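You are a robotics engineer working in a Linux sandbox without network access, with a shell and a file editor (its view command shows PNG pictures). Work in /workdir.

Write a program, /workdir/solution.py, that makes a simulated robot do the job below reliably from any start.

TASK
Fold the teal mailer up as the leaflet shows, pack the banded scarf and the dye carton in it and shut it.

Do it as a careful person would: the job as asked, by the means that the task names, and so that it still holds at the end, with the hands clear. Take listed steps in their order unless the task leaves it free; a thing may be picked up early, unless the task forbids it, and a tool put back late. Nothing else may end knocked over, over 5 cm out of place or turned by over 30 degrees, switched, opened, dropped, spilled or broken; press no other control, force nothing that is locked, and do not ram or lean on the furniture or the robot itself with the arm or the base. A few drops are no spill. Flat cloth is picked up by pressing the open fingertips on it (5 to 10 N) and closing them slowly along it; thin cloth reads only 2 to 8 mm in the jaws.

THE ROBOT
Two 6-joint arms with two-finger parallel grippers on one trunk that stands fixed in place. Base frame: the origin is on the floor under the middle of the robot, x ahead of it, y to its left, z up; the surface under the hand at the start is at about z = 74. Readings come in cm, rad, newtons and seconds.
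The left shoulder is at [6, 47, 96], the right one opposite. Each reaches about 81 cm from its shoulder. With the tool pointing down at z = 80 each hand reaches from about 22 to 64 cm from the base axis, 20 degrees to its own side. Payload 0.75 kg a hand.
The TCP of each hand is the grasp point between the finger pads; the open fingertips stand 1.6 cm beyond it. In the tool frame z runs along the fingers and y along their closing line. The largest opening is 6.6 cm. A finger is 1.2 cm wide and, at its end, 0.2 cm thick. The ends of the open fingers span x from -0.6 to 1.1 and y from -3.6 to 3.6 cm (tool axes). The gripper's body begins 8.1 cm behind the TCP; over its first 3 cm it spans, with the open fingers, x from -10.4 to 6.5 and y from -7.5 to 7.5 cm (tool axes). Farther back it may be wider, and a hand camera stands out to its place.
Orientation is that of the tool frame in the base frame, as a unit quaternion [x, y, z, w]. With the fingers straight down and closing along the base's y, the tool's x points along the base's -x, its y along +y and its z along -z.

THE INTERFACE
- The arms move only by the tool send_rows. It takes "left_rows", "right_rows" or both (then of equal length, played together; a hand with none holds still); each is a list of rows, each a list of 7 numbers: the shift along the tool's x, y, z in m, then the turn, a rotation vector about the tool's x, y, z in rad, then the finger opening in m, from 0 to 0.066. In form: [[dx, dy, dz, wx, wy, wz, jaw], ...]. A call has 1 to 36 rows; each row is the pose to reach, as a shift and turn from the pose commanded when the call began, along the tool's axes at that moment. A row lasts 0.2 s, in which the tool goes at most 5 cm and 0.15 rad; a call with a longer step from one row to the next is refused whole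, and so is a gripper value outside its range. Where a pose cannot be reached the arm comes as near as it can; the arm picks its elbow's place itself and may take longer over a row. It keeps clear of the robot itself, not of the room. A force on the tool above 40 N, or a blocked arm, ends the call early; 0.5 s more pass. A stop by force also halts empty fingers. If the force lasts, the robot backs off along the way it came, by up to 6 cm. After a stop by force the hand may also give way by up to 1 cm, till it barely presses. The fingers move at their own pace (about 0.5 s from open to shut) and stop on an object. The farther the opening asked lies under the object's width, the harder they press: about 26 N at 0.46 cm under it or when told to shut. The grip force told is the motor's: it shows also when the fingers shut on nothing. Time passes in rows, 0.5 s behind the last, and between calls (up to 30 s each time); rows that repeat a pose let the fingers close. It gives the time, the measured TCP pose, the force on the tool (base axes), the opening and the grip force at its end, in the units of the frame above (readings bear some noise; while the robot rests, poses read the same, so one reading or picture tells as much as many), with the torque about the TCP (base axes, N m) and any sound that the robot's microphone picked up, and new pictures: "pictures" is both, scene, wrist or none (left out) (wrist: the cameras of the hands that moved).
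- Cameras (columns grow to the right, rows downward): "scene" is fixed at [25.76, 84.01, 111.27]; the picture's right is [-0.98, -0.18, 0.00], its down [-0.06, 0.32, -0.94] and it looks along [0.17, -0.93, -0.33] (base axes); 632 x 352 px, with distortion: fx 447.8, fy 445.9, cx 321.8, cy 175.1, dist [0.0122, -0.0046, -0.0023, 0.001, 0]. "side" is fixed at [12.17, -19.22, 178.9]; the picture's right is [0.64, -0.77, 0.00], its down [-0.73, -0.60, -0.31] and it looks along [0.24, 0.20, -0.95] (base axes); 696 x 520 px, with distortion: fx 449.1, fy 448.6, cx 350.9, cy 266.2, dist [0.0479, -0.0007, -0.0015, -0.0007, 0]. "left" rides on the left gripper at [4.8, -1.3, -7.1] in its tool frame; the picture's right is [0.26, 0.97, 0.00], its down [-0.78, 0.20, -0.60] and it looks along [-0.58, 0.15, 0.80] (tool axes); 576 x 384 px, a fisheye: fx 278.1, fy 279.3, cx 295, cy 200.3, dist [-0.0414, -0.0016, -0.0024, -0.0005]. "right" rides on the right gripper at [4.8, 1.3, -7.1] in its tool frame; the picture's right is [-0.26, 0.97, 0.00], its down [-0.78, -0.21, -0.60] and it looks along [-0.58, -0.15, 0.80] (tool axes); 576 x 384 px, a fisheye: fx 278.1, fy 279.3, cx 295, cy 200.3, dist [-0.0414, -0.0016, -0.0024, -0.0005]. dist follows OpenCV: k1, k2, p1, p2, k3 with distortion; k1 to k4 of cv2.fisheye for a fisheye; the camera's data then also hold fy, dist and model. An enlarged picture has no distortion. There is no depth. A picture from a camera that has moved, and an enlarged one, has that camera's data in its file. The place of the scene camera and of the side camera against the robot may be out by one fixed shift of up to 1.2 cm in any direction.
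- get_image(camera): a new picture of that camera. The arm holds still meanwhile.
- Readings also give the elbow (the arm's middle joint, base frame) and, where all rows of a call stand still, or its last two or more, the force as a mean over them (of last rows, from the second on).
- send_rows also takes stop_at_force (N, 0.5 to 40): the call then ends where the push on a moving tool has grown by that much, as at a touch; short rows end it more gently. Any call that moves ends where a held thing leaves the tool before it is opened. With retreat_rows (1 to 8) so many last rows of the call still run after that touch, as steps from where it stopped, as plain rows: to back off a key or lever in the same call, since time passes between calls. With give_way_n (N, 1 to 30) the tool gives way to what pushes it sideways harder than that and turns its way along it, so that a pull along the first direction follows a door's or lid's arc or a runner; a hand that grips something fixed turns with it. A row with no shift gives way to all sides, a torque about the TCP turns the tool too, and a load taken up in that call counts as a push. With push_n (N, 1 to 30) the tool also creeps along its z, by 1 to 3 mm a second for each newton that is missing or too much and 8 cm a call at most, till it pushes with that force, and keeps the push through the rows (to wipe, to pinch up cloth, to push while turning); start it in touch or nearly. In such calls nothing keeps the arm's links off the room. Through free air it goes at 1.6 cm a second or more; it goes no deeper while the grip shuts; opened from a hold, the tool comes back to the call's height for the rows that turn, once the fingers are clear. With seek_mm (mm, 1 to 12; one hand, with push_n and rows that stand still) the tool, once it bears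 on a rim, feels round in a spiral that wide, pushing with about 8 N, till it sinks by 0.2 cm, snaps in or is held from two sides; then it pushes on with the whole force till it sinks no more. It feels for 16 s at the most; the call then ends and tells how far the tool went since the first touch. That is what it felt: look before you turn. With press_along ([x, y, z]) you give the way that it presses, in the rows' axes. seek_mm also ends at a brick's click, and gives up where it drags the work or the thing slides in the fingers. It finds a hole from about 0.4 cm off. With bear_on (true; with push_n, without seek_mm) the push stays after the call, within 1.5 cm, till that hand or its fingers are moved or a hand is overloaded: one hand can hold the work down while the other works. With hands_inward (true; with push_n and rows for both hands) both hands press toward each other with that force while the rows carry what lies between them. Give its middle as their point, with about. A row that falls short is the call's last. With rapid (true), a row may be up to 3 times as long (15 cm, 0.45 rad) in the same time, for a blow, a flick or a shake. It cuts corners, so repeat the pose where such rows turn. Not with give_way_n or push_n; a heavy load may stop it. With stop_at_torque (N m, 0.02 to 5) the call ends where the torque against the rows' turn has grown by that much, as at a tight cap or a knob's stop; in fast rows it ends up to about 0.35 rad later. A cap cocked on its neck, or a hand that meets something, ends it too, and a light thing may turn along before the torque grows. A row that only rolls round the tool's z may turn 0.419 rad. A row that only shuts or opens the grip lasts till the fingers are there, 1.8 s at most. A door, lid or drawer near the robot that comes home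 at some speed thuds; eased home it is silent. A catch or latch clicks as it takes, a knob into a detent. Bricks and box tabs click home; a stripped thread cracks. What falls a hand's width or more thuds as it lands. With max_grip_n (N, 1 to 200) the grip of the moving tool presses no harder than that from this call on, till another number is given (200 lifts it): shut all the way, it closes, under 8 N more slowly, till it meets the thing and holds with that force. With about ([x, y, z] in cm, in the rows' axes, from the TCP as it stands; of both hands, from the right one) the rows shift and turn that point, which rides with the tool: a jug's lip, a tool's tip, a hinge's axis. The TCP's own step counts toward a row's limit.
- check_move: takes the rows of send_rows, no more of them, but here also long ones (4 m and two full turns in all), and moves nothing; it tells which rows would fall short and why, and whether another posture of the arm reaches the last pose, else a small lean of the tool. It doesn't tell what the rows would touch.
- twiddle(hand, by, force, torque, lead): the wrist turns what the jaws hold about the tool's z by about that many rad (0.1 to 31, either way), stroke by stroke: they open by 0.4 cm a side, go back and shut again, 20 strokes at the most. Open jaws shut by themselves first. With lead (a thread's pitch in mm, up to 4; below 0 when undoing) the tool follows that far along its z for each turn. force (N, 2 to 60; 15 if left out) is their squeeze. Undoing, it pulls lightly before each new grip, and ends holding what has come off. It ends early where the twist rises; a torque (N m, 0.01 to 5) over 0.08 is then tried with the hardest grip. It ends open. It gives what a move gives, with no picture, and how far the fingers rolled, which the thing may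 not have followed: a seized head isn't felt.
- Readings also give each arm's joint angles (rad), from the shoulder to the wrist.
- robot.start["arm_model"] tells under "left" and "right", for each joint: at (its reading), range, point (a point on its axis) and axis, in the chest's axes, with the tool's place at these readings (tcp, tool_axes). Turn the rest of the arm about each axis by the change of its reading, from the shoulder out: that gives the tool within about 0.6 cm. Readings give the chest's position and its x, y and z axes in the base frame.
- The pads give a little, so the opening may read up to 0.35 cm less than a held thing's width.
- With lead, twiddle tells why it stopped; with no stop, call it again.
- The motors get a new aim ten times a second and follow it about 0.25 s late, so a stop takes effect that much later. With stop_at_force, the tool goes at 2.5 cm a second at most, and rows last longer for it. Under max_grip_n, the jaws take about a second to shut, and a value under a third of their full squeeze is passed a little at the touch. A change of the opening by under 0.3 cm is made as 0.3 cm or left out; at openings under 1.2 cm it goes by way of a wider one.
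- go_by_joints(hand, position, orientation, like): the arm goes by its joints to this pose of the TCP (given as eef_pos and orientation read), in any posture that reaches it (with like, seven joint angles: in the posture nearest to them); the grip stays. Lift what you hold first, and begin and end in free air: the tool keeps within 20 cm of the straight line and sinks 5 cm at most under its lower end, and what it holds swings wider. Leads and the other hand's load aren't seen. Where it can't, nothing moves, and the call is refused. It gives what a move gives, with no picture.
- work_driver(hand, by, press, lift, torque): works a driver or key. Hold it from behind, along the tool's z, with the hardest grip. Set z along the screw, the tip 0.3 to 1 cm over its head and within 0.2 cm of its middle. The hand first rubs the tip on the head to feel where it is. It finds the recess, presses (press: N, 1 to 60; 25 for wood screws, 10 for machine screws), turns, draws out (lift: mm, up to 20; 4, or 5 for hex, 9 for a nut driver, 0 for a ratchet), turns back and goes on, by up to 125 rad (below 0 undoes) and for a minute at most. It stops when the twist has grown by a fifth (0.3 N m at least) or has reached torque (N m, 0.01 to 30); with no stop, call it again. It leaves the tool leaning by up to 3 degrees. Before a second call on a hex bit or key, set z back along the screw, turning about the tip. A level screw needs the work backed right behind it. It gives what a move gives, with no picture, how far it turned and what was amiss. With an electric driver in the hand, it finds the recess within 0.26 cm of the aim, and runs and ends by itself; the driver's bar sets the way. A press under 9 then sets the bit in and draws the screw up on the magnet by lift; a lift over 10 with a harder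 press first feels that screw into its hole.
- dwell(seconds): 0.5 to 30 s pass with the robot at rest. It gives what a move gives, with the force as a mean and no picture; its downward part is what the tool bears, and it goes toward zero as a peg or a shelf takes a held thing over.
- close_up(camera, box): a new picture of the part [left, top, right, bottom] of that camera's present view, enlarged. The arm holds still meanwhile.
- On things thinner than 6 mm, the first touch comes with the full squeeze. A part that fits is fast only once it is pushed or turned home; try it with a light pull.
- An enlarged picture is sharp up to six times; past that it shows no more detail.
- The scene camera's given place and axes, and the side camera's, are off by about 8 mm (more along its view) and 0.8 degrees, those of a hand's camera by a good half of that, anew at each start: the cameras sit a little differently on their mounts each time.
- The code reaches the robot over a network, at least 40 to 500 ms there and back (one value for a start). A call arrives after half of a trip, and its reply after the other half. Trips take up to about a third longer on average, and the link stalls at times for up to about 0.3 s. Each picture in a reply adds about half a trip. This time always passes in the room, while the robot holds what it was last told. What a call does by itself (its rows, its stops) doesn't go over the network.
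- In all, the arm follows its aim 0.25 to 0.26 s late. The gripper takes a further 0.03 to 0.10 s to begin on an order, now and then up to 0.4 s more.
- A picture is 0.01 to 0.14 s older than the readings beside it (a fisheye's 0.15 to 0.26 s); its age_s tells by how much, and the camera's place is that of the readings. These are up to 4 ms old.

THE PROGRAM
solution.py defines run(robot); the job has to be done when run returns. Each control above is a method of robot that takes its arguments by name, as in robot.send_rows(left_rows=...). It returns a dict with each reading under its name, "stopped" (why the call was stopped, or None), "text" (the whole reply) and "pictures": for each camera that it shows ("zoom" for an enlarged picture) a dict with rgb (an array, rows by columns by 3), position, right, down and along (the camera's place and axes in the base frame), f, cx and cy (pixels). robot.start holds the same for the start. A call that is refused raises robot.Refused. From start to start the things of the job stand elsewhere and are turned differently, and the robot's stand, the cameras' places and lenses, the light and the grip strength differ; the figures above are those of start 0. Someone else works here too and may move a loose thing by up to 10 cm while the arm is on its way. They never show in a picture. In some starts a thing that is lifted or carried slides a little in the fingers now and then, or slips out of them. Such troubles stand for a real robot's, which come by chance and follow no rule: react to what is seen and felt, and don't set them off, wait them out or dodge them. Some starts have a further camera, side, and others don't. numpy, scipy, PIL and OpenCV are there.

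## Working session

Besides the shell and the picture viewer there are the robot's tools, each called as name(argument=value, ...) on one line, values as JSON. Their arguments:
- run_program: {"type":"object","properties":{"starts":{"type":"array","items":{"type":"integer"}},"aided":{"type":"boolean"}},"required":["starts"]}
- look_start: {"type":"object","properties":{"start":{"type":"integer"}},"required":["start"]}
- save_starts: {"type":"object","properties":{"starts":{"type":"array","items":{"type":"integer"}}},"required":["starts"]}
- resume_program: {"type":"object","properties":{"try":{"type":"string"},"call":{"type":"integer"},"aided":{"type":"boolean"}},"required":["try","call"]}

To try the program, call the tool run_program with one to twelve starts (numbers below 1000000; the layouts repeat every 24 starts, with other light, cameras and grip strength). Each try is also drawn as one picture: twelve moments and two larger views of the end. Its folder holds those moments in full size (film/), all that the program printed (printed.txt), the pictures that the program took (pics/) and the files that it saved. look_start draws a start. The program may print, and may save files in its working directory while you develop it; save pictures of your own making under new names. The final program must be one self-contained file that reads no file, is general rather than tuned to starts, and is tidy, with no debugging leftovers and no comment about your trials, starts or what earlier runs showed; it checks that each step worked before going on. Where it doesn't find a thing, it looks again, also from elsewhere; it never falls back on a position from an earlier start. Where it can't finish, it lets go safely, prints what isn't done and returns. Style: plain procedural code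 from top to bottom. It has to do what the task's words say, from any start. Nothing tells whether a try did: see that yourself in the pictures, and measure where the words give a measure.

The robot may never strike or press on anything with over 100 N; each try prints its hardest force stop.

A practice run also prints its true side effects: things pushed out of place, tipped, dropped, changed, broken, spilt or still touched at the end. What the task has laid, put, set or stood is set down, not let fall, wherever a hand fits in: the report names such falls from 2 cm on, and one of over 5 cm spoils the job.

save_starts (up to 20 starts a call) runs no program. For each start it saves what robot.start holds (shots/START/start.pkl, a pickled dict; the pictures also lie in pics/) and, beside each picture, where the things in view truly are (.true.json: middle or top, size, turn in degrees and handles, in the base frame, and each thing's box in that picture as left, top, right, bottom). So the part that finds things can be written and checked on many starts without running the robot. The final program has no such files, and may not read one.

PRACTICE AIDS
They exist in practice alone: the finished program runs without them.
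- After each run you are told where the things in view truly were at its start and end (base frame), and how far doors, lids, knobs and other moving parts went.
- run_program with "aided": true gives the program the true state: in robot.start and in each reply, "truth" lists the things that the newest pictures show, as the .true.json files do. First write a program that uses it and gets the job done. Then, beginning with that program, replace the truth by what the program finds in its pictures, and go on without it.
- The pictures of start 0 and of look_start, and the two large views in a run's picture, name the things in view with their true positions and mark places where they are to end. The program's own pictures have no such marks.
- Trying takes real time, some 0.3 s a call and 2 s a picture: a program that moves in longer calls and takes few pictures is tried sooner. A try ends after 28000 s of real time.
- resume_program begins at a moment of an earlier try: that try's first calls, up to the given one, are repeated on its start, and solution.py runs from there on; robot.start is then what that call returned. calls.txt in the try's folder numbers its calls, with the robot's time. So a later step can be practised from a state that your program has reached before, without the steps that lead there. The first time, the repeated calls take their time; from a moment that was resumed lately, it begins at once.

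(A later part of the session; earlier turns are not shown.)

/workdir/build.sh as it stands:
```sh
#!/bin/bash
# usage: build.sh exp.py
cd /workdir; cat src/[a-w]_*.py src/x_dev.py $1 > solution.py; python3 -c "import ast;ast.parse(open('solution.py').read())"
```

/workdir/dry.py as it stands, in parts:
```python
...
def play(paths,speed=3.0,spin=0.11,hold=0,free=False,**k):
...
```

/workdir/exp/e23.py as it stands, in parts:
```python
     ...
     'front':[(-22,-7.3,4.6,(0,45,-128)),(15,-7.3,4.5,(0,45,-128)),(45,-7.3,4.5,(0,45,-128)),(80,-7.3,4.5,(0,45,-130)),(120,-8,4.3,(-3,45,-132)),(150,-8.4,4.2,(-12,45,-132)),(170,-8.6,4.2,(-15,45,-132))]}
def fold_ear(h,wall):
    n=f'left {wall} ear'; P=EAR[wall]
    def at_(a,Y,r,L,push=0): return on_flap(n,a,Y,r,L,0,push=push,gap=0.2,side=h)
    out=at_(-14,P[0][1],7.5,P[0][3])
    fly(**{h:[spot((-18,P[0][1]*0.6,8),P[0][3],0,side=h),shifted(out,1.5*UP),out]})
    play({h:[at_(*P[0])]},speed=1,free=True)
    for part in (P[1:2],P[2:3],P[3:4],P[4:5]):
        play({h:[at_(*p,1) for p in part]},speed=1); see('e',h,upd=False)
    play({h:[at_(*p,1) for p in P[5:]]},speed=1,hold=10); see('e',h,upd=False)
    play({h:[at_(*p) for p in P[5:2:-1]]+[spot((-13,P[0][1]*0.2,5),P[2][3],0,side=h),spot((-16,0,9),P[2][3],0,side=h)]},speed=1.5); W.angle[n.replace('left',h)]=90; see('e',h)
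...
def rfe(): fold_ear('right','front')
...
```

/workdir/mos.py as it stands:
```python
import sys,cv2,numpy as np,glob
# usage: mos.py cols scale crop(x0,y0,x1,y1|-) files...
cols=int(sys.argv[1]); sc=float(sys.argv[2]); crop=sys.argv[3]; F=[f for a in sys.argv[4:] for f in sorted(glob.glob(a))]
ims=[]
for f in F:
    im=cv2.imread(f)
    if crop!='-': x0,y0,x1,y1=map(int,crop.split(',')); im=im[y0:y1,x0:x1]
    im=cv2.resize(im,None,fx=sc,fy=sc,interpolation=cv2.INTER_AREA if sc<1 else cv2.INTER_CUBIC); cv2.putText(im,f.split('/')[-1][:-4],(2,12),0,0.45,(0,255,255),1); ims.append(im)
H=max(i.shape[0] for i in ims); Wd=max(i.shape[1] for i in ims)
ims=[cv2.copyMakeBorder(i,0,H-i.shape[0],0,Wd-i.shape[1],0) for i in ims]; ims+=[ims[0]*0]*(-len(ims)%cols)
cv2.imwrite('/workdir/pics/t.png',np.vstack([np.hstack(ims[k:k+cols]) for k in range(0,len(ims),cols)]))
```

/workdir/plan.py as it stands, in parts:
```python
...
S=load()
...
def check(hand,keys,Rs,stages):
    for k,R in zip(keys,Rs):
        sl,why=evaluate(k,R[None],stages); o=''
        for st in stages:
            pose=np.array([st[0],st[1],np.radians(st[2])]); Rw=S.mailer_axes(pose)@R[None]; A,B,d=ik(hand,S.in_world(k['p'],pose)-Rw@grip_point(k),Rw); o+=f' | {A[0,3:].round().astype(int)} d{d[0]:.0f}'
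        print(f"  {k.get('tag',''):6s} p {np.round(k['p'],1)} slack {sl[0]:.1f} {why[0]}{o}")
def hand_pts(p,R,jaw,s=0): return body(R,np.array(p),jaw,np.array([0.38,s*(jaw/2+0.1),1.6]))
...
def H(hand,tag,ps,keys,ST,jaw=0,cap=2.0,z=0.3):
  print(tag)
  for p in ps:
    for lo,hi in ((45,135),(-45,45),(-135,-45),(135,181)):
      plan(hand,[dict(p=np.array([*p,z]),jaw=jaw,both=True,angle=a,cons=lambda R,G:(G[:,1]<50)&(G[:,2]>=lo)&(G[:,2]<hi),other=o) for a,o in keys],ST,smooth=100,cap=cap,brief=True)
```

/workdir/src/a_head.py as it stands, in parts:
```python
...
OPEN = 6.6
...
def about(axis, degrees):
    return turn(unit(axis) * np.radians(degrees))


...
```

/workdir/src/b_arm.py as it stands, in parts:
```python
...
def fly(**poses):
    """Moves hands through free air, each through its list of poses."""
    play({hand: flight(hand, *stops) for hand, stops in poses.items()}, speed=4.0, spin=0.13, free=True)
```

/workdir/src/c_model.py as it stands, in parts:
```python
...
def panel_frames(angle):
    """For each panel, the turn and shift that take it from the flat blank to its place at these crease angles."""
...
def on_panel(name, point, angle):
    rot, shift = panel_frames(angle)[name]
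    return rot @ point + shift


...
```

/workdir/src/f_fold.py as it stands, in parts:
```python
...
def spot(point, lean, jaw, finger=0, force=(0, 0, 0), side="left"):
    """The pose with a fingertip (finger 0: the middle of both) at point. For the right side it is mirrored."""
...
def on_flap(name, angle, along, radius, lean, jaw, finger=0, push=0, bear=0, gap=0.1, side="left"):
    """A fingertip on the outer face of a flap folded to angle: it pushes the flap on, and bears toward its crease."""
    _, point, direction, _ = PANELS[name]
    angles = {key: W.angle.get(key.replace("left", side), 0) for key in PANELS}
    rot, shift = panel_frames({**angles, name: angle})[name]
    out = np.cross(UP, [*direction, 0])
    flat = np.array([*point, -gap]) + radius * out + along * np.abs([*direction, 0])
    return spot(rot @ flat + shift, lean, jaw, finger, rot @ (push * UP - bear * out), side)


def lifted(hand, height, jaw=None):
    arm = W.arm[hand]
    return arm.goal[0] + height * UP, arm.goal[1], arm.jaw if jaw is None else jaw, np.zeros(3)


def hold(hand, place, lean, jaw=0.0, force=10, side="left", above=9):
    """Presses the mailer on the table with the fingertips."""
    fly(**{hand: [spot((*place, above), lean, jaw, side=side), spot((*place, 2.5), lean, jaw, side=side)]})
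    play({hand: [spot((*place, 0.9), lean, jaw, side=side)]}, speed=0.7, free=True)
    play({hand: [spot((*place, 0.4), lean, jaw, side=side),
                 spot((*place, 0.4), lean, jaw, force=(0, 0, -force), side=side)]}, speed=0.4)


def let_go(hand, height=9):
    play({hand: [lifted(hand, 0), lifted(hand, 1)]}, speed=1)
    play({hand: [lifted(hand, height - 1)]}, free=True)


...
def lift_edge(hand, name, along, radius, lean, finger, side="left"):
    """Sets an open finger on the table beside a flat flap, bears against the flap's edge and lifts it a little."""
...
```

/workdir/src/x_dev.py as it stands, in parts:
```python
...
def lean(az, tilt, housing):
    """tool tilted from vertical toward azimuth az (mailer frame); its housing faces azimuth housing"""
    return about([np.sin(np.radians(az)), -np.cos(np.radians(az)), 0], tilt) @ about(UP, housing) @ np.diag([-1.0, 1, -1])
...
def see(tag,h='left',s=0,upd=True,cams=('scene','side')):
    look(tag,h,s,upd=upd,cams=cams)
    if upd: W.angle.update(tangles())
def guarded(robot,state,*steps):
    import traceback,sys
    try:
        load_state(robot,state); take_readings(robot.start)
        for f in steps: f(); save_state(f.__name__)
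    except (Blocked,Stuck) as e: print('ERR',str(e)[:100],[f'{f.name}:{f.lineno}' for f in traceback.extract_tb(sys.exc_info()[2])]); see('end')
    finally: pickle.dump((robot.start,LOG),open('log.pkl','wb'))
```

```bash
cd /workdir; python3 - <<'E'
s=open('exp/e23.py').read()
i=s.index('def fold_ear')
s="""EAR={'back':[(-25,7.3,4.6,(8,48,48)),(15,7.3,4.5,(10,48,48)),(45,7.3,4.5,(12,50,45)),(80,7.3,4.5,(15,51,35)),(120,8,4.3,(15,53,32)),(150,8.4,4.2,(15,58,40)),(170,8.6,4.2,(15,60,42))],
     'front':[(-25,-7.3,4.6,(0,45,110)),(15,-7.3,4.5,(0,45,110)),(45,-7.3,4.5,(0,45,110)),(80,-7.3,4.5,(0,45,110)),(120,-8,4.3,(0,45,118)),(150,-8.4,4.2,(-12,50,120)),(170,-8.6,4.2,(-15,52,120))]}
"""+s[i:]
open('exp/e23.py','w').write(s)
E
./build.sh exp/e23.py; python3 dry.py
```

```text
guarded:635 lfe:651 fold_ear:644 :: l cam/bench 1.6
guarded:635 lfe:651 fold_ear:645 :: l cam/bench 1.7, l f-/lfe 0.1
guarded:635 rbe:655 fold_ear:645 :: r f+/rbe 0.1
guarded:635 rfe:656 fold_ear:645 :: r f+/rfe -0.0
time 85
```

resume_program(try="038_start7", call=104, aided=true)

```text
start 7: the program ran to its end; ended at 276 s after 89 calls; force stops 0; side effects: order box left inner is still touched; picture: runs/040_start7/film.png
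truly, at the start (base frame, cm): teal mailer middle [35.8, 9.8, 74.1], turned -86.0 degrees; banded scarf middle [40.0, -25.9, 75.8], turned 88.0 degrees; teal mailer inside top [36.2, 9.9, 74.3], turned -86.0 degrees; dye carton middle [49.9, -26.9, 75.8], turned 79.0 degrees; teal mailer left outer wall middle [34.9, 22.3, 74.1], turned to -0.0 degrees (shut 90.0, open 0.0); teal mailer left back ear middle [43.6, 21.9, 74.1], turned to 0.0 degrees (shut 90.0, open 0.0); teal mailer back wall middle [44.6, 10.5, 74.1], turned to -0.0 degrees (shut 90.0, open 0.0); teal mailer left wall top middle [34.6, 25.8, 74.1], turned to 0.0 degrees (shut 90.0, open 0.0); teal mailer left front ear middle [26.3, 20.6, 74.1], turned to -0.0 degrees (shut 90.0, open 0.0); teal mailer front wall middle [27.1, 9.2, 74.1], turned to 0.0 degrees (shut 90.0, open 0.0); teal mailer left inner wall middle [34.4, 29.2, 74.1], turned to 0.0 degrees (shut 90.0, open 0.0); teal mailer left lid wing middle [52.5, 21.6, 74.1], turned to 0.0 degrees (shut 90.0, open 0.0); teal mailer lid middle [53.2, 11.1, 74.1], turned to -0.0 degrees (shut 90.0, open 0.0); goods board middle [45.0, -26.4, 74.4], turned 84.0 degrees; teal mailer right back ear middle [45.3, -1.0, 74.1], turned to 0.0 degrees (shut 90.0, open 0.0); teal mailer right outer wall middle [36.7, -2.6, 74.1], turned to -0.0 degrees (shut 90.0, open 0.0)
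truly, at the end (base frame, cm): teal mailer middle [36.3, 9.9, 74.2], turned -86.0 degrees; banded scarf middle [40.0, -25.9, 75.8], turned 88.0 degrees; teal mailer inside top [36.7, 9.9, 74.3], turned -86.0 degrees; dye carton middle [49.9, -26.9, 75.8], turned 79.0 degrees; teal mailer left inner wall middle [34.8, 29.2, 74.1], turned to 1.2 degrees (shut 90.0, open 0.0); teal mailer left wall top middle [35.1, 25.8, 74.1], turned to -1.0 degrees (shut 90.0, open 0.0); teal mailer left outer wall middle [35.3, 22.3, 74.2], turned to -0.0 degrees (shut 90.0, open 0.0); teal mailer right wall top middle [37.5, -6.1, 74.2], turned to -0.6 degrees (shut 90.0, open 0.0); teal mailer right inner wall middle [37.7, -9.5, 74.2], turned to 0.6 degrees (shut 90.0, open 0.0); teal mailer right outer wall middle [37.2, -2.6, 74.2], turned to 0.1 degrees (shut 90.0, open 0.0); teal mailer left back ear middle [40.5, 19.2, 78.0], turned to 88.9 degrees (shut 90.0, open 0.0); teal mailer right back ear middle [41.9, 1.4, 78.0], turned to 94.4 degrees (shut 90.0, open 0.0); teal mailer left front ear middle [31.1, 18.3, 77.9], turned to 95.2 degrees (shut 90.0, open 0.0); teal mailer right front ear middle [32.4, 0.9, 77.9], turned to 97.3 degrees (shut 90.0, open 0.0); teal mailer right lid wing middle [48.4, 0.2, 84.5], turned to -0.0 degrees (shut 90.0, open 0.0); teal mailer left lid wing middle [46.9, 21.2, 84.5], turned to -0.7 degrees (shut 90.0, open 0.0)
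truly, parts that move: teal mailer left outer wall turns from 90 (shut) to 0 (open) degrees: -0 at the start, -0 to 2.4 on the way, -0 at the end; teal mailer left back ear turns from 90 (shut) to 0 (open) degrees: 0 at the start, -2 to 159.4 on the way, 88.9 at the end; teal mailer back wall turns from 90 (shut) to 0 (open) degrees: -0 at the start, -0 to 81.9 on the way, 60.8 at the end; teal mailer left wall top turns from 90 (shut) to 0 (open) degrees: 0 at the start, -1 to 1.1 on the way, -1 at the end; teal mailer left front ear turns from 90 (shut) to 0 (open) degrees: -0 at the start, -1.3 to 169.9 on the way, 95.2 at the end; teal mailer front wall turns from 90 (shut) to 0 (open) degrees: 0 at the start, 0 to 83 on the way, 61.7 at the end; teal mailer left inner wall turns from 90 (shut) to 0 (open) degrees: 0 at the start, 0 to 1.2 on the way, 1.2 at the end; teal mailer left lid wing turns from 90 (shut) to 0 (open) degrees: 0 at the start, -0.8 to 0 on the way, -0.7 at the end
lbe=89 lfe=45 rbe=-5 rfe=-3 | M [0. 0.] yaw 0  
[210] e gf 23.2 l:tip [-10.   -1.6   2.3] F [-6. -6.  6.] g 0.0 back=66 front=83 lbe=89 lfe=78 rbe=-5 rfe=-3 | M [0. 0.] yaw 0  
[212] e gf 22.8 l:tip [-7.  -2.   2.9] F [-4. -1. -7.] g 0.0 back=66 front=76 lbe=89 lfe=124 rbe=-5 rfe=-3 | M [0. 0.] yaw 0  
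[217] e gf 23.5 l:tip [-4.9 -5.2  3.1] F [-3. -4.  3.] g 0.0 back=66 front=68 lbe=89 lfe=170 rbe=-5 rfe=-3 | M [0. 0.] yaw 0  
[221] e gf 23.3 l:tip [-15.9   0.    9. ] F [ 1. -2. -7.] g 0.0 back=66 front=68 lbe=89 lfe=95 rbe=-5 rfe=-3 | M [0. 0.] yaw 0  
STATE lfe clock 220.7
[224] free gf 22.7 l:tip [-16.    0.1   9.1] F [ 1.  1. -7.] g 0.0 back=66 front=68 lbe=89 lfe=95 rbe=-5 rfe=-3 | M [0. 0.] yaw 0  
[232] held gf 0.0 l:tip [-17.9  -0.1   0.5] F [ -6. -10.  31.] g 6.54 back=66 front=68 lbe=89 lfe=95 rbe=-5 rfe=-3 | M [0.1 0.1] yaw -1  
STATE swap clock 231.6
[241] e gf 25.7 r:tip [13.3  5.8  2.1] F [-6. 12. -8.] g 0.0 back=74 front=68 lbe=89 lfe=95 rbe=16 rfe=-3 | M [0. 0.] yaw -1 tilt 1  
[242] e gf 26.1 r:tip [12.3  3.9  3.1] F [-6. 12. -9.] g 0.0 back=76 front=68 lbe=89 lfe=95 lo=2 rbe=38 rfe=-3 | M [0. 0.] yaw -1 tilt 3  
[244] e gf 26.2 r:tip [10.   2.5  3.7] F [-6. 11. -8.] g 0.0 back=76 front=68 lbe=89 lfe=95 rbe=83 rfe=-3 | M [0. 0.] yaw -1  
[246] e gf 25.8 r:tip [7.1 3.  4. ] F [ 9. -8.  6.] g 0.0 back=70 front=68 lbe=89 lfe=95 rbe=124 rfe=-3 | M [0. 0.] yaw -1  
[251] e gf 25.8 r:tip [5.  6.1 3.2] F [ 6. -9.  7.] g 0.0 back=60 front=68 lbe=89 lfe=95 rbe=168 rfe=-3 | M [0. 0.] yaw -1  
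[254] e gf 25.4 r:tip [15.8  0.3  9.2] F [-7.  9. -7.] g 0.0 back=61 front=68 lbe=89 lfe=95 rbe=94 rfe=-3 | M [0. 0.] yaw -1  
STATE rbe clock 254.4
[262] e gf 25.5 r:tip [13.5 -5.4  1.9] F [ 4. -5. -2.] g 0.0 back=60 front=80 lbe=89 lfe=95 rbe=94 rfe=18 | M [0.  0.1] yaw 0 tilt 1  
[263] e gf 25.5 r:tip [12.5 -3.6  2.8] F [  7. -10.   5.] g 0.0 back=60 front=80 lbe=89 lfe=95 lo=2 rbe=94 rfe=41 | M [0.  0.1] yaw 0 tilt 2  
[265] e gf 25.7 r:tip [10.  -2.3  3.3] F [10. -9.  5.] g 0.0 back=61 front=79 lbe=89 lfe=95 lo=2 rbe=94 rfe=78 | M [0.  0.1] yaw 0 tilt 2  
[267] e gf 25.7 r:tip [ 7.3 -3.   3.5] F [ 9. -8.  5.] g 0.0 back=61 front=73 lbe=89 lfe=95 rbe=94 rfe=127 | M [0.  0.1] yaw 0  
[271] e gf 25.0 r:tip [ 4.9 -5.9  3. ] F [ 8. -6.  6.] g 0.0 back=61 front=62 lbe=89 lfe=95 rbe=94 rfe=172 | M [0.  0.1] yaw 0  
[275] e gf 26.4 r:tip [15.7  0.   9.2] F [-8. 10. -8.] g 0.0 back=61 front=66 lbe=89 lfe=95 rbe=94 rfe=97 | M [0.  0.1] yaw 0  
STATE rfe clock 275.1
```

```bash
cd /workdir; head -12 runs/040_start7/printed.txt | cut -c1-200; grep " 275.1 s" runs/040_start7/calls.txt; python3 mos.py 2 1.3 100,0,500,300 runs/040_start7/film/11*.png $(ls runs/040_start7/pics/*scene.png | tail -1)
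```

```text
  TEXT taken
[186] e gf 23.3 l:tip [-13.4   5.    1.8] F [ 2.  8. -8.] g 0.0 back=82 front=83 lbe=22 rbe=-5 rfe=-3 | M [0. 0.] yaw 0  
[188] e gf 23.2 l:tip [-12.5   3.1   2.2] F [ 2.  8. -8.] g 0.0 back=82 front=83 lbe=45 rbe=-5 rfe=-3 | M [0. 0.] yaw 0  
[190] e gf 23.3 l:tip [-10.2   1.7   2.4] F [  2.   7. -10.] g 0.0 back=82 front=83 lbe=81 rbe=-5 rfe=-3 | M [0. 0.] yaw 0  
[192] e gf 23.3 l:tip [-7.2  2.3  3. ] F [-6. -6.  7.] g 0.0 back=75 front=83 lbe=119 rbe=-5 rfe=-3 | M [0. 0.] yaw 0  
[196] e gf 23.1 l:tip [-4.8  5.2  3.3] F [-3. -6.  6.] g 0.0 back=66 front=83 lbe=159 rbe=-5 rfe=-3 | M [0. 0.] yaw 0  
[200] e gf 23.2 l:tip [-16.   0.   9.] F [ 4.  7. -8.] g 0.0 back=66 front=83 lbe=89 rbe=-5 rfe=-3 | M [0. 0.] yaw 0  
STATE lbe clock 199.9
[207] e gf 23.9 l:tip [-13.6  -4.9   1.8] F [-2. -7.  3.] g 0.0 back=66 front=83 lbe=89 lfe=17 rbe=-5 rfe=-3 | M [0. 0.] yaw 0  
[209] e gf 23.5 l:tip [-12.5  -2.8   2.2] F [-5. -6.  5.] g 0.0 back=66 front=83 lbe=89 lfe=45 rbe=-5 rfe=-3 | M [0. 0.] yaw 0  
[210] e gf 23.2 l:tip [-10.   -1.6   2.3] F [-6. -6.  6.] g 0.0 back=66 front=83 lbe=89 lfe=78 rbe=-5 rfe=-3 | M [0. 0.] yaw 0  
[212] e gf 22.8 l:tip [-7.  -2.   2.9] F [-4. -1. -7.] g 0.0 back=66 front=76 lbe=89 lfe=124 rbe=-5 rfe=-3 | M [0. 0.] yaw 0  
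191 275.1 s send_rows
```

View /workdir/pics/t.png

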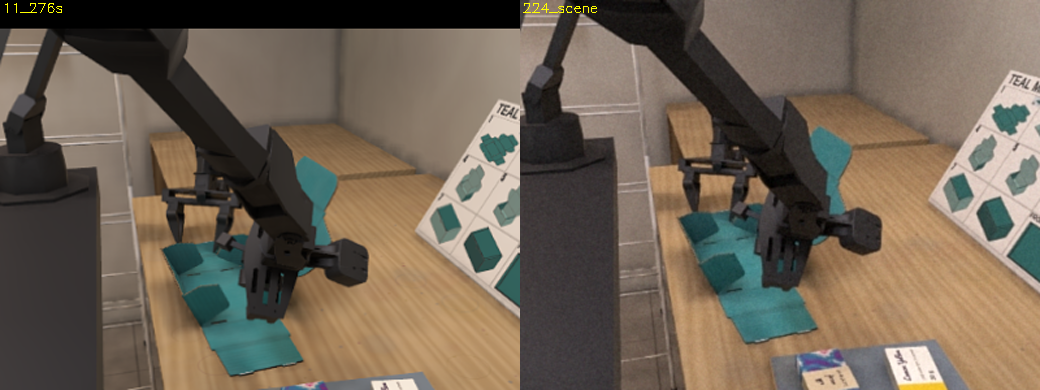

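```bash
cd /workdir; cat > p3.py <<'E'
from plan import *
ST=[(35,12,-90),(35,0,-85),(35,-10,-95),(35,-18,-90)]
E_={f'{s} {w} ear':92 for s in ('left','right') for w in ('front','back')}
A1=dict(E_,front=84,back=84); A1.update({'left outer':90,'left top':45,'left inner':45})
A2=dict(A1,**{'right outer':90,'right top':90,'right inner':90})
W1=np.vstack([hand_pts((-9,0,2.2),S.lean(0,3,-90),1),hand_pts((-7.7,0,3.6),S.lean(0,17,-90),4)])
for A in (A1,A2): H('right','base',[(2,0),(4,0),(4,-2),(6,-2),(5,3)],[(A,W1)],ST)
E
time python3 p3.py
```

```text
base
         p [2.  0.  0.3] lean(165.0, 30.0, 45.0) slack -0.8 rail/rfe q456 [15 30 94] [44 21 53] [78 13 19] [85 20 -4]
         p [2.  0.  0.3] lean(135.0, 15.0, 15.0) slack -0.5 cam/HAND q456 [ -6  59 142] [ -3  36 130] [ -7  24 138] [  3  17 115]
         p [2.  0.  0.3] lean(165.0, 30.0, -60.0) slack -0.5 f+/rfe q456 [  14   29 -160] [ 44  20 158] [ 81  12 122] [88 20 99]
         p [2.  0.  0.3] lean(150.0, 15.0, 135.0) slack -1.2 rail/HAND q456 [-1 60 19] [ 4 37  3] [ 3 25  7] [ 15  19 -19]
         p [4.  0.  0.3] lean(90.0, 37.5, 90.0) slack -0.7 f+/front q456 [-41  62  92] [-59  40 109] [-68  38 128] [-94  31 145]
         p [4.  0.  0.3] lean(120.0, 15.0, 0.0) slack 0.3 rail/lid q456 [-10  58 160] [-10  35 150] [-16  25 161] [-12  16 143]
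         p [4.  0.  0.3] lean(105.0, 22.5, -60.0) slack -0.5 f-/front q456 [ -22   55 -131] [ -29   32 -130] [ -42   25 -110] [ -61   14 -104]
         p [4.  0.  0.3] lean(120.0, 45.0, 135.0) slack -0.8 cam/rfe q456 [-68  30  82] [-118   23  126] [-127   31  144] [-159   37  161]
         p [ 4.  -2.   0.3] lean(165.0, 15.0, 45.0) slack -0.7 f-/rfe q456 [  4  51 105] [11 34 86] [15 23 85] [28 20 56]
         p [ 4.  -2.   0.3] lean(150.0, 7.5, 0.0) slack 0.5 cam/HAND q456 [ -1  66 154] [  2  44 141] [  1  32 145] [  6  26 126]
         p [ 4.  -2.   0.3] lean(105.0, 7.5, -60.0) slack -0.7 f-/front q456 [  -6   72 -142] [  -7   46 -151] [  -9   35 -144] [  -8   26 -157]
         p [ 4.  -2.   0.3] lean(105.0, 37.5, 135.0) slack -0.8 f+/front q456 [-46  47  58] [-71  29  81] [-85  30 103] [-120   28  128]
         p [ 6.  -2.   0.3] lean(-180.0, 45.0, 75.0) slack -0.6 f+/rfe q456 [82 25 -4] [ 90  35 -29] [109  37 -52] [ 90  43 -54]
         p [ 6.  -2.   0.3] lean(75.0, 7.5, 0.0) slack -0.3 f-/rfe q456 [ -8  74 158] [ -9  49 150] [-12  38 157] [-13  29 145]
         p [ 6.  -2.   0.3] lean(75.0, 7.5, -90.0) slack -0.4 rail/HAND q456 [  -8   75 -112] [  -9   49 -120] [ -12   38 -112] [ -13   29 -124]
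         p [ 6.  -2.   0.3] lean(-180.0, 45.0, 150.0) slack -0.6 f+/rfe q456 [ 81  25 -77] [  90   35 -104] [ 109   36 -126] [  91   43 -128]
         p [5.  3.  0.3] lean(165.0, 45.0, 75.0) slack -0.9 cam/rfe q456 [80 15 -5] [101  26 -41] [124  31 -66] [105  38 -66]
         p [5.  3.  0.3] lean(105.0, 22.5, -45.0) slack -0.7 rail/front q456 [ -21   55 -149] [ -27   32 -151] [ -40   23 -132] [ -53   13 -132]
         p [5.  3.  0.3] lean(105.0, 22.5, -60.0) slack -0.4 rail/front q456 [ -21   55 -134] [ -27   32 -136] [ -40   24 -117] [ -53   13 -117]
         p [5.  3.  0.3] lean(165.0, 45.0, 165.0) slack -1.0 rail/rw q456 [ 78  15 -93] [ 101   26 -130] [ 125   30 -156] [ 106   38 -156]
base
         p [2.  0.  0.3] lean(105.0, 45.0, 105.0) slack -1.1 rail/front q456 [-55  48  94] [-85  33 123] [-94  36 142] [-125   36  164]
         p [2.  0.  0.3] lean(135.0, 15.0, 15.0) slack -0.5 cam/HAND q456 [ -6  59 142] [ -3  36 130] [ -7  24 138] [  3  17 115]
         p [2.  0.  0.3] lean(105.0, 30.0, -60.0) slack -0.8 f-/front q456 [ -31   54 -123] [ -46   30 -112] [-62  26 -88] [-95  18 -66]
         p [2.  0.  0.3] lean(150.0, 15.0, 150.0) slack -1.3 rail/lid q456 [-1 60  4] [  4  37 -12] [ 3 25 -8] [ 15  19 -33]
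         p [4.  0.  0.3] lean(90.0, 37.5, 90.0) slack -0.7 f+/front q456 [-41  62  92] [-59  40 109] [-68  38 128] [-94  31 145]
         p [4.  0.  0.3] lean(120.0, 15.0, 0.0) slack 0.3 f+/ri q456 [-10  58 160] [-10  35 150] [-16  25 161] [-12  16 143]
         p [4.  0.  0.3] lean(105.0, 22.5, -60.0) slack -0.5 f-/front q456 [ -22   55 -131] [ -29   32 -130] [ -42   25 -110] [ -61   14 -104]
         p [4.  0.  0.3] lean(120.0, 45.0, 165.0) slack -0.9 cam/ro q456 [-68  30  52] [-118   23   96] [-127   31  114] [-159   38  131]
         p [ 4.  -2.   0.3] lean(105.0, 30.0, 90.0) slack -0.8 f+/front q456 [-33  50  91] [-50  28 103] [-66  26 127] [-102   18  151]
         p [ 4.  -2.   0.3] lean(150.0, 7.5, 0.0) slack 0.5 cam/HAND q456 [ -1  66 154] [  2  44 141] [  1  32 145] [  6  26 126]
         p [ 4.  -2.   0.3] lean(105.0, 7.5, -60.0) slack -0.7 f-/front q456 [  -6   72 -142] [  -7   46 -151] [  -9   35 -144] [  -8   26 -157]
         p [ 4.  -2.   0.3] lean(105.0, 37.5, 135.0) slack -0.8 f+/front q456 [-46  47  58] [-71  29  81] [-85  30 103] [-120   28  128]
         p [ 6.  -2.   0.3] lean(75.0, 15.0, 90.0) slack -0.6 f-/front q456 [-16  74  72] [-20  47  70] [-24  38  81] [-30  27  75]
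         p [ 6.  -2.   0.3] lean(75.0, 7.5, 30.0) slack -0.7 f-/front q456 [ -8  74 127] [ -9  49 120] [-12  38 127] [-13  29 115]
         p [ 6.  -2.   0.3] lean(75.0, 7.5, -90.0) slack -0.4 rail/HAND q456 [  -8   75 -112] [  -9   49 -120] [ -12   38 -112] [ -13   29 -124]
         p [ 6.  -2.   0.3] lean(-180.0, 22.5, 165.0) slack -0.8 rail/rw q456 [ 18  40 -28] [ 32  31 -57] [ 47  21 -70] [ 53  25 -94]
         p [5.  3.  0.3] lean(-165.0, 37.5, 90.0) slack -1.1 motor/rw q456 [44 46 21] [53 47 -4] [ 65  39 -21] [ 58  46 -30]
         p [5.  3.  0.3] lean(105.0, 22.5, -45.0) slack -0.8 f+/rt q456 [ -21   55 -149] [ -27   32 -151] [ -40   23 -132] [ -53   13 -132]
         p [5.  3.  0.3] lean(105.0, 22.5, -105.0) slack -0.6 f+/rt q456 [-21  56 -90] [-27  32 -91] [-40  24 -72] [-53  13 -72]
         p [5.  3.  0.3] lean(165.0, 45.0, 165.0) slack -1.0 rail/rw q456 [ 78  15 -93] [ 101   26 -130] [ 125   30 -156] [ 106   38 -156]
real	0m2.050s
user	0m2.186s
sys	0m0.132s
```

```bash
cd /workdir; python3 - <<'E'
s=open('src/f_fold.py').read()
s=s.replace("""    rot, shift = panel_frames({**angles, name: angle})[name]
""","""    rot, shift = panel_frames({**angles, **(angle if isinstance(angle, dict) else {name: angle})})[name]
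""")
open('src/f_fold.py','w').write(s)
E
cat > exp/e24.py <<'E'
def curl(a1,a2): return {'left outer':a1,'left top':a2,'left inner':a2}
def roll_side(h,o):
    n='left inner'
    hold(o,(4.5,-1.5),(150,10,0),0,9,side=h,above=12); see('held',o)
    lift_edge(h,n,0,6.0,(0,5,-90),-1,side=h); see('lift',h,-1,upd=False)
    def at_end(a,depth,tilt,bear):
        p,R,j,f=on_flap(n,curl(a,a),0,6.0,(0,tilt,-90),6.0,-1,bear=bear,gap=0,side=h)
        return p+depth*R[:,2],R,j,f
    play({h:[at_end(7,0.2,5,4),at_end(12,0.6,5,2)]},speed=0.5); see('a12',h,-1,upd=False)
    play({h:[at_end(20,1.2,5,0),at_end(30,1.6,7,0)]},speed=1); see('a30',h,-1,upd=False)
    play({h:[on_flap(n,curl(a,a),0,r,(0,t,-90),j,-1,1,side=h) for a,r,t,j in ((40,3.8,20,4),(50,3,33,1.5))]},speed=1); see('a50',h,-1,upd=False)
    def astride(a1,a2,r1,r2,gap=0.1):
        A=on_panel('left outer',np.array([-9.33-r1,0,-gap]),curl(a1,a2)); B=on_panel(n,np.array([-16.3-r2,0,-0.1]),curl(a1,a2)); d=B-A
        return spot(B,(0,np.degrees(np.arctan2(d[2],d[0])),-90),min(np.linalg.norm(d)-0.2,OPEN),1,side=h)
    play({h:[on_flap(n,curl(52,52),0,4.3,(0,33,-90),j,1,1,side=h) for j in (1.5,4,OPEN)]+[on_flap(n,curl(60,58),0,4.0,(0,35,-90),OPEN,1,1,side=h)]},speed=0.6); see('a60',h,1,upd=False)
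    play({h:[astride(75,55,3.5,4.0),astride(90,50,3.5,4.0)]},speed=0.6); see('90/50',h,1,upd=False)
    play({h:[astride(90,60,3.3,3.9)]},speed=0.6); see('90/60',h,1,upd=False)
    let_go(o,14)
    play({h:[astride(90,70,3.0,3.8),astride(90,80,2.5,4.0)]},speed=0.5); see('90/80',h,1,upd=False)
    play({h:[spot((-9,0,2.0),(0,0,-90),j,side=h) for j in (1.3,1.0)]},speed=0.3,hold=3); see('shut',h,1,upd=False)
    play({h:[spot((-9,0,2.0),(0,0,-90),0.6,side=h)]},hold=5); see('squeeze',h,1,upd=False)
    play({h:[spot((-9,0,2.0),(0,0,-90),3,side=h)]},hold=3); see('open',h,1,upd=False)
    play({h:[lifted(h,10)]},free=True); see('done',h,1)
def rside():
    let_go('left',12); fly(right=[spot((-22,0,12),(0,5,-90),6.0,-1,side='right')]); roll_side('right','left')
def run(robot): guarded(robot,'/workdir/runs/040_start7/rfe.state',rside)
E
./build.sh exp/e24.py; python3 dry.py
```

```text
bite 3
guarded:635 rside:662 roll_side:652 right UNREACHABLE
ERR a pose is out of the arm's reach ['guarded:635', 'rside:662', 'roll_side:652', 'play:23', 'motor_rows:171']
time 35
```

```bash
cd /workdir; cat > p3.py <<'E'
from plan import *
ST=[(36,10,-90),(36,0,-90),(36,-10,-94),(36,-18,-90)]
E_={f'{s} {w} ear':92 for s in ('left','right') for w in ('front','back')}
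def A(a1,a2): return dict(E_,front=84,back=84,**{'left outer':a1,'left top':a2,'left inner':a2})
for ho in (-90,90):
  K=[dict(p=np.array(p),jaw=j,angle=A(*a),tag=str(a),skip=('left outer','left top','left inner')) for p,j,a in (((-19.3,0,0.3),6,(0,0)),((-13,0,8),6,(30,30)),((-10.5,0,7.5),1.5,(50,50)),((-11,0,5),6.6,(60,58)),((-7.5,0,5),6,(90,50)),((-7.7,0,3.6),4,(90,70)),((-9,0,2),1,(90,90)))]
  check('left',K,[S.lean(0,t,ho) for t in (5,7,33,35,35,17,0)],ST)
E
time python3 p3.py
```

```text
  (0, 0) p [-19.3   0.    0.3] slack -0.3 f-/table | [   9   30 -159] d34 | [   6   36 -144] d39 | [   5   47 -138] d47 | [   3   56 -126] d53
  (30, 30) p [-13   0   8] slack 0.8 cam/lw | [   8   45 -150] d37 | [   6   51 -137] d44 | [   5   62 -133] d52 | [   4   75 -122] d58
  (50, 50) p [-10.5   0.    7.5] slack 0.8 cam/lw | [ 56  36 161] d33 | [ 51  33 179] d39 | [  40   37 -165] d47 | [  30   39 -144] d52
  (60, 58) p [-11   0   5] slack 0.8 cam/lw | [ 65  35 149] d33 | [ 62  31 166] d38 | [  48   34 -174] d46 | [  37   34 -152] d51
  (90, 50) p [-7.5  0.   5. ] slack -0.9 cam/lw | [ 65  33 154] d34 | [ 59  30 173] d40 | [  44   35 -167] d48 | [  31   37 -144] d54
  (90, 70) p [-7.7  0.   3.6] slack -0.9 cam/lw | [  25   33 -162] d38 | [  18   38 -145] d44 | [  14   50 -137] d53 | [   9   64 -123] d59
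  (90, 90) p [-9  0  2] slack -1.0 cam/lw | [   0   44 -137] d41 | [   0   54 -128] d48 | [   0   71 -126] d57 | [   0   91 -118] d63
  (0, 0) p [-19.3   0.    0.3] slack -0.3 f+/table | [ 9 31 20] d34 | [ 6 37 35] d40 | [ 5 48 41] d48 | [ 3 57 54] d53
  (30, 30) p [-13   0   8] slack 2.1 housing/lw | [ 8 46 30] d38 | [ 6 51 42] d44 | [ 5 63 47] d53 | [ 4 76 58] d58
  (50, 50) p [-10.5   0.    7.5] slack 1.9 housing/lw | [ 55  37 -18] d34 | [50 33 -1] d39 | [40 38 15] d47 | [30 40 36] d53
  (60, 58) p [-11   0   5] slack 0.6 housing/lw | [ 64  36 -30] d33 | [ 61  31 -13] d38 | [48 35  6] d46 | [36 35 28] d52
  (90, 50) p [-7.5  0.   5. ] slack -1.0 housing/lw | [ 64  34 -25] d35 | [57 30 -6] d41 | [43 36 14] d49 | [31 38 36] d54
  (90, 70) p [-7.7  0.   3.6] slack -1.2 housing/lw | [25 34 17] d38 | [18 39 34] d45 | [14 51 42] d53 | [ 9 66 57] d59
  (90, 90) p [-9  0  2] slack -1.3 housing/lid | [ 0 45 43] d41 | [ 0 55 51] d49 | [ 0 72 53] d57 | [ 0 91 62] d64
real	0m0.620s
user	0m0.850s
sys	0m0.076s
```

```bash
cd /workdir; cat > p3.py <<'E'
from plan import *
ST=[(36,10,-90),(36,0,-90),(36,-10,-94),(34,-16,-90)]
E_={f'{s} {w} ear':92 for s in ('left','right') for w in ('front','back')}
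def A(a1,a2): return dict(E_,front=84,back=84,**{'left outer':a1,'left top':a2,'left inner':a2})
for ho,ly,Y in ((-90,8,-0.5),(-90,15,0),(90,22,0)):
  K=[dict(p=np.array(p)+[0,Y,0],jaw=j,angle=A(*a),tag=str(a),skip=('left outer','left top','left inner')) for p,j,a in (((-13,0,8),6,(30,30)),((-9,0,6.3),1.5,(60,60)),((-10,0,5.5),6.6,(65,58)),((-7.5,0,5),5,(90,56)),((-7.7,0,3.6),4,(90,70)),((-9,0,2),1,(90,90)))]
  check('left',K,[S.about([1,0,0],ly)@S.lean(0,t,ho) for t in (7,0,20,15,12,0)],ST)
E
time python3 p3.py
```

```text
  (30, 30) p [-13.   -0.5   8. ] slack 2.3 cam/lw | [   1   35 -142] d35 | [  -2   42 -129] d41 | [  -3   53 -127] d50 | [  -4   60 -116] d54
  (60, 60) p [-9.  -0.5  6.3] slack 1.2 cam/lw | [  -9   42 -127] d39 | [  -8   52 -120] d46 | [  -7   67 -121] d55 | [  -7   81 -113] d59
  (65, 58) p [-10.   -0.5   5.5] slack 1.0 cam/lw | [  30   23 -171] d33 | [  17   26 -147] d40 | [  11   36 -138] d48 | [   4   41 -122] d52
  (90, 56) p [-7.5 -0.5  5. ] slack 1.0 cam/lw | [  13   26 -150] d36 | [   5   33 -133] d43 | [   3   45 -129] d52 | [  -1   53 -117] d56
  (90, 70) p [-7.7 -0.5  3.6] slack 0.9 cam/lw | [   8   26 -144] d36 | [   2   34 -129] d44 | [   1   47 -126] d52 | [  -2   56 -115] d56
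  (90, 90) p [-9.  -0.5  2. ] slack 0.6 f+/lfe | [ -10   35 -125] d38 | [  -9   47 -118] d46 | [  -8   62 -120] d55 | [  -8   76 -112] d59
  (30, 30) p [-13   0   8] slack 5.4 housing/bench | [ -10   28 -131] d33 | [ -13   36 -119] d40 | [ -11   47 -120] d49 | [ -13   55 -110] d53
  (60, 60) p [-9.   0.   6.3] slack 4.2 housing/bench | [ -19   37 -116] d37 | [ -17   47 -111] d45 | [ -15   61 -115] d54 | [ -14   75 -109] d59
  (65, 58) p [-10.    0.    5.5] slack 2.8 housing/bench | [  29   13 -171] d31 | [   5   19 -137] d38 | [   1   29 -131] d47 | [  -7   36 -114] d51
  (90, 56) p [-7.5  0.   5. ] slack 2.6 housing/bench | [   2   18 -139] d34 | [  -7   26 -122] d42 | [  -6   39 -122] d50 | [ -10   48 -111] d55
  (90, 70) p [-7.7  0.   3.6] slack 2.0 housing/bench | [  -7   18 -130] d35 | [ -11   28 -118] d42 | [  -8   41 -119] d51 | [ -11   51 -110] d55
  (90, 90) p [-9  0  2] slack 0.5 f+/lfe | [ -23   30 -111] d37 | [ -19   42 -109] d45 | [ -15   56 -113] d54 | [ -15   70 -108] d58
  (30, 30) p [-13   0   8] slack 3.1 housing/tuck | [-26  23  65] d31 | [-26  32  73] d39 | [-21  42  69] d47 | [-22  52  77] d52
  (60, 60) p [-9.   0.   6.3] slack 0.2 housing/tuck | [-33  33  78] d36 | [-28  44  78] d44 | [-23  56  72] d53 | [-22  70  76] d58
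  (65, 58) p [-10.    0.    5.5] slack 2.4 housing/lw | [22  4 15] d30 | [-19  13  66] d37 | [-13  23  61] d46 | [-20  32  76] d50
  (90, 56) p [-7.5  0.   5. ] slack 0.3 housing/tuck | [-25  11  68] d33 | [-25  22  75] d41 | [-18  34  67] d49 | [-20  44  76] d54
  (90, 70) p [-7.7  0.   3.6] slack 0.1 housing/tuck | [-35  13  78] d33 | [-28  25  78] d41 | [-20  36  70] d50 | [-21  48  77] d55
  (90, 90) p [-9  0  2] slack -0.2 housing/lid | [-40  27  86] d36 | [-31  39  83] d44 | [-25  52  74] d53 | [-23  66  78] d58
real	0m0.765s
user	0m0.980s
sys	0m0.059s
```

```bash
cd /workdir; cat > exp/e24.py <<'E'
def curl(a1,a2): return {'left outer':a1,'left top':a2,'left inner':a2}
def roll_side(h,o):
    n='left inner'; Y=-0.5
    def L(t): return np.degrees(np.arctan2(6,t)),np.hypot(6,t),-90
    hold(o,(4.5,-1.5),(150,10,0),0,9,side=h,above=12); see('held',o)
    lift_edge(h,n,0,6.0,(0,5,-90),-1,side=h); see('lift',h,-1,upd=False)
    def at_end(a,depth,lean,bear):
        p,R,j,f=on_flap(n,curl(a,a),0,6.0,lean,6.0,-1,bear=bear,gap=0,side=h)
        return p+depth*R[:,2],R,j,f
    play({h:[at_end(7,0.2,(0,5,-90),4),at_end(12,0.6,(0,5,-90),2)]},speed=0.5); see('a12',h,-1,upd=False)
    play({h:[at_end(20,1.2,(0,5,-90),0),at_end(30,1.6,L(7),0)]},speed=1); see('a30',h,-1,upd=False)
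    play({h:[on_flap(n,curl(a,a),Y,r,L(t),j,-1,1,side=h) for a,r,t,j in ((40,3.8,12,3),(50,3.3,15,1),(60,3.3,10,0.5))]},speed=1); see('a60',h,-1,upd=False)
    def astride(a1,a2,r1,r2,gap=0.1):
        A=on_panel('left outer',np.array([-9.33-r1,Y,-gap]),curl(a1,a2)); B=on_panel(n,np.array([-16.3-r2,Y,-0.1]),curl(a1,a2)); d=B-A
        return spot(B,L(np.degrees(np.arctan2(d[2],d[0]))),min(np.linalg.norm(d)-0.2,OPEN),1,side=h)
    play({h:[on_flap(n,curl(61,60),Y,r,L(t),j,1,1,side=h) for r,t,j in ((4,0,0.5),(4,-3,3.5),(4,0,OPEN),(4.2,16,OPEN))]},speed=0.6); see('open',h,1,upd=False)
    play({h:[astride(75,58,5.0,4.3),astride(90,55,4.7,4.0)]},speed=0.6); see('90/55',h,1,upd=False)
    play({h:[astride(90,63,3.8,3.9)]},speed=0.6); see('90/63',h,1,upd=False)
    let_go(o,14)
    play({h:[astride(90,70,3.0,3.8),astride(90,80,2.5,4.0)]},speed=0.5); see('90/80',h,1,upd=False)
    play({h:[spot((-9,Y,2.0),L(0),j,side=h) for j in (1.3,1.0)]},speed=0.3,hold=3); see('shut',h,1,upd=False)
    play({h:[spot((-9,Y,2.0),L(0),0.6,side=h)]},hold=5); see('squeeze',h,1,upd=False)
    play({h:[spot((-9,Y,2.0),L(0),3,side=h)]},hold=3); see('open',h,1,upd=False)
    play({h:[lifted(h,10)]},free=True); see('done',h,1)
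def rside():
    let_go('left',12); fly(right=[spot((-22,0,12),(0,5,-90),6.0,-1,side='right')]); roll_side('right','left')
def run(robot): guarded(robot,'/workdir/runs/040_start7/rfe.state',rside)
E
./build.sh exp/e24.py; python3 dry.py
```

```text
bite 3
guarded:635 rside:663 roll_side:654 :: r HAND 3.6
guarded:635 rside:663 roll_side:655 :: r HAND 3.7
guarded:635 rside:663 roll_side:656 let_go:479 :: l HAND 3.2
guarded:635 rside:663 roll_side:656 let_go:480 :: l HAND 1.9
guarded:635 rside:663 roll_side:661 :: r HAND 1.4
time 54
```

```bash
cd /workdir; python3 - <<'E'
s=open('exp/e24.py').read()
s=s.replace("hold(o,(4.5,-1.5),(150,10,0)","hold(o,(4.7,-1.5),(165,13,0)")
s=s.replace("    let_go(o,14)\n","    play({o:[lifted(o,0),lifted(o,1)]},speed=1); play({o:[spot(p,(165,15,0),0,side=h) for p in ((5.5,-1.5,4),(7,-1.5,8),(16,-1.5,12))]},free=True)\n")
open('exp/e24.py','w').write(s)
E
./build.sh exp/e24.py; python3 dry.py; tail -2 runs/040_start7/calls.txt
```

```text
guarded:635 rside:663 roll_side:642 hold:473 :: l f+/lfe -0.1
bite 3
guarded:635 rside:663 roll_side:656 :: l HAND 3.6
guarded:635 rside:663 roll_side:656 :: l HAND 3.8
time 54
192 275.3 s get_image
193 275.6 s get_image
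```

resume_program(try="040_start7", call=193, aided=true)

```text
start 7: the program ran to its end; ended at 336 s after 49 calls; force stops 0; side effects: none; picture: runs/041_start7/film.png
truly, at the start (base frame, cm): teal mailer middle [35.8, 9.8, 74.1], turned -86.0 degrees; banded scarf middle [40.0, -25.9, 75.8], turned 88.0 degrees; teal mailer inside top [36.2, 9.9, 74.3], turned -86.0 degrees; dye carton middle [49.9, -26.9, 75.8], turned 79.0 degrees; teal mailer left outer wall middle [34.9, 22.3, 74.1], turned to -0.0 degrees (shut 90.0, open 0.0); teal mailer left back ear middle [43.6, 21.9, 74.1], turned to 0.0 degrees (shut 90.0, open 0.0); teal mailer back wall middle [44.6, 10.5, 74.1], turned to -0.0 degrees (shut 90.0, open 0.0); teal mailer left wall top middle [34.6, 25.8, 74.1], turned to 0.0 degrees (shut 90.0, open 0.0); teal mailer left front ear middle [26.3, 20.6, 74.1], turned to -0.0 degrees (shut 90.0, open 0.0); teal mailer front wall middle [27.1, 9.2, 74.1], turned to 0.0 degrees (shut 90.0, open 0.0); teal mailer left inner wall middle [34.4, 29.2, 74.1], turned to 0.0 degrees (shut 90.0, open 0.0); teal mailer left lid wing middle [52.5, 21.6, 74.1], turned to 0.0 degrees (shut 90.0, open 0.0); teal mailer lid middle [53.2, 11.1, 74.1], turned to -0.0 degrees (shut 90.0, open 0.0); goods board middle [45.0, -26.4, 74.4], turned 84.0 degrees; teal mailer right back ear middle [45.3, -1.0, 74.1], turned to 0.0 degrees (shut 90.0, open 0.0); teal mailer right outer wall middle [36.7, -2.6, 74.1], turned to -0.0 degrees (shut 90.0, open 0.0)
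truly, at the end (base frame, cm): teal mailer middle [36.2, 10.0, 74.1], turned -86.0 degrees; banded scarf middle [40.0, -25.9, 75.8], turned 88.0 degrees; teal mailer inside top [36.6, 10.0, 74.3], turned -86.0 degrees; dye carton middle [49.9, -26.9, 75.8], turned 79.0 degrees; teal mailer right front ear middle [32.4, 0.6, 77.9], turned to 89.1 degrees (shut 90.0, open 0.0); teal mailer right back ear middle [41.8, 1.6, 78.0], turned to 94.3 degrees (shut 90.0, open 0.0); teal mailer left front ear middle [31.0, 19.0, 77.9], turned to 82.2 degrees (shut 90.0, open 0.0); teal mailer right lid wing middle [48.3, 0.3, 84.5], turned to -0.0 degrees (shut 90.0, open 0.0); teal mailer left wall top middle [35.0, 25.9, 74.2], turned to -1.0 degrees (shut 90.0, open 0.0); teal mailer left inner wall middle [34.8, 29.3, 74.2], turned to 0.9 degrees (shut 90.0, open 0.0); teal mailer right outer wall middle [37.2, -2.5, 74.2], turned to 0.0 degrees (shut 90.0, open 0.0); teal mailer left back ear middle [40.4, 19.4, 78.0], turned to 88.9 degrees (shut 90.0, open 0.0); teal mailer left outer wall middle [35.3, 22.5, 74.2], turned to 0.1 degrees (shut 90.0, open 0.0); teal mailer right wall top middle [37.4, -6.0, 74.2], turned to 10.4 degrees (shut 90.0, open 0.0); teal mailer front wall middle [29.4, 9.5, 77.0], turned to 67.5 degrees (shut 90.0, open 0.0); teal mailer left lid wing middle [46.7, 21.3, 84.5], turned to -0.7 degrees (shut 90.0, open 0.0)
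truly, parts that move: teal mailer left outer wall turns from 90 (shut) to 0 (open) degrees: -0 at the start, -0 to 2.4 on the way, 0.1 at the end; teal mailer left back ear turns from 90 (shut) to 0 (open) degrees: 0 at the start, -2 to 159.4 on the way, 88.9 at the end; teal mailer back wall turns from 90 (shut) to 0 (open) degrees: -0 at the start, -0 to 81.9 on the way, 61.2 at the end; teal mailer left wall top turns from 90 (shut) to 0 (open) degrees: 0 at the start, -1 to 1.1 on the way, -1 at the end; teal mailer left front ear turns from 90 (shut) to 0 (open) degrees: -0 at the start, -1.3 to 169.9 on the way, 82.2 at the end; teal mailer front wall turns from 90 (shut) to 0 (open) degrees: 0 at the start, 0 to 83 on the way, 67.5 at the end; teal mailer left inner wall turns from 90 (shut) to 0 (open) degrees: 0 at the start, 0 to 1.2 on the way, 0.9 at the end; teal mailer left lid wing turns from 90 (shut) to 0 (open) degrees: 0 at the start, -0.8 to 0 on the way, -0.7 at the end
  TEXT taken
[293] held gf 25.9 l:tip [-4.6 -1.7  0.3] F [ 2.  2. 22.] g 0.0 back=61 front=67 lbe=89 lfe=83 rfe=97 | M [0. 0.] yaw -0  
bite 4.4
[302] lift gf 4.4 r:tip [16.2  0.2  1.3] F [ 8.  3. -8.] g 6.04 back=61 front=67 lbe=89 lfe=83 rbe=94 rfe=97 ro=2 | M [0. 0.] yaw -0  
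[305] a12 gf 2.8 r:tip [15.3  0.2  4.6] F [ 6. -1. -6.] g 5.95 back=61 front=67 lbe=89 lfe=83 rbe=94 rfe=97 ri=14 ro=5 rt=14 | M [0. 0.] yaw -0  
[308] a30 gf 0.1 r:tip [9.1 0.  8.8] F [ 12. -10.   2.] g 5.89 back=61 front=67 lbe=89 lfe=83 rbe=94 rfe=97 rt=10 | M [0. 0.] yaw -0  
[311] a60 gf 0.1 r:tip [ 8.3 -0.7  5.9] F [ 14. -10.   1.] g 0.53 back=61 front=67 lbe=89 lfe=83 rbe=94 rfe=97 rt=10 | M [0. 0.] yaw -0  
[315] open gf 0.1 r:tip [14.4 -0.4  4.2] F [-13.  11.  -4.] g 6.6 back=61 front=67 lbe=89 lfe=83 rbe=94 rfe=97 rt=10 | M [0. 0.] yaw -0  
[317] 90/55 gf 0.0 r:tip [ 9.8 -0.6  4.6] F [ 14. -10.   2.] g 4.62 back=61 front=67 lbe=89 lfe=83 rbe=94 rfe=97 rt=10 | M [0. 0.] yaw -0  
[319] 90/63 gf 0.0 r:tip [ 9.5 -0.4  4. ] F [-3.  3.  4.] g 4.0 back=61 front=67 lbe=89 lfe=83 rbe=94 rfe=97 rt=10 | M [0. 0.] yaw -0  
[325] 90/80 gf 0.0 r:tip [ 9.7 -0.7  2.3] F [ 16. -10.   2.] g 2.33 back=61 front=67 lbe=89 lfe=82 rbe=94 rfe=97 rt=10 | M [-0.1 -0.1] yaw -0  
[328] shut gf 0.1 r:tip [ 9.7 -0.7  1.6] F [14. -9.  2.] g 1.02 back=61 front=68 lbe=89 lfe=82 rbe=94 rfe=91 rt=10 | M [-0.1 -0.1] yaw -0  
[330] squeeze gf 0.0 r:tip [ 9.4 -0.5  1.7] F [ 6. -4.  3.] g 0.62 back=61 front=68 lbe=89 lfe=82 rbe=94 rfe=89 rt=10 | M [-0.1 -0.1] yaw -0  
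[333] open gf 0.1 r:tip [10.7 -0.6  1.6] F [ 2. -2.  0.] g 3.04 back=61 front=68 lbe=89 lfe=82 rbe=94 rfe=89 rt=10 | M [-0.1 -0.1] yaw -0  
[335] done gf 0.1 r:tip [10.6 -0.6 11.7] F [ 1. -1. -6.] g 3.04 back=61 front=68 lbe=89 lfe=82 rbe=94 rfe=89 rt=10 | M [-0.1 -0.1] yaw -0  
STATE rside clock 335.4
```

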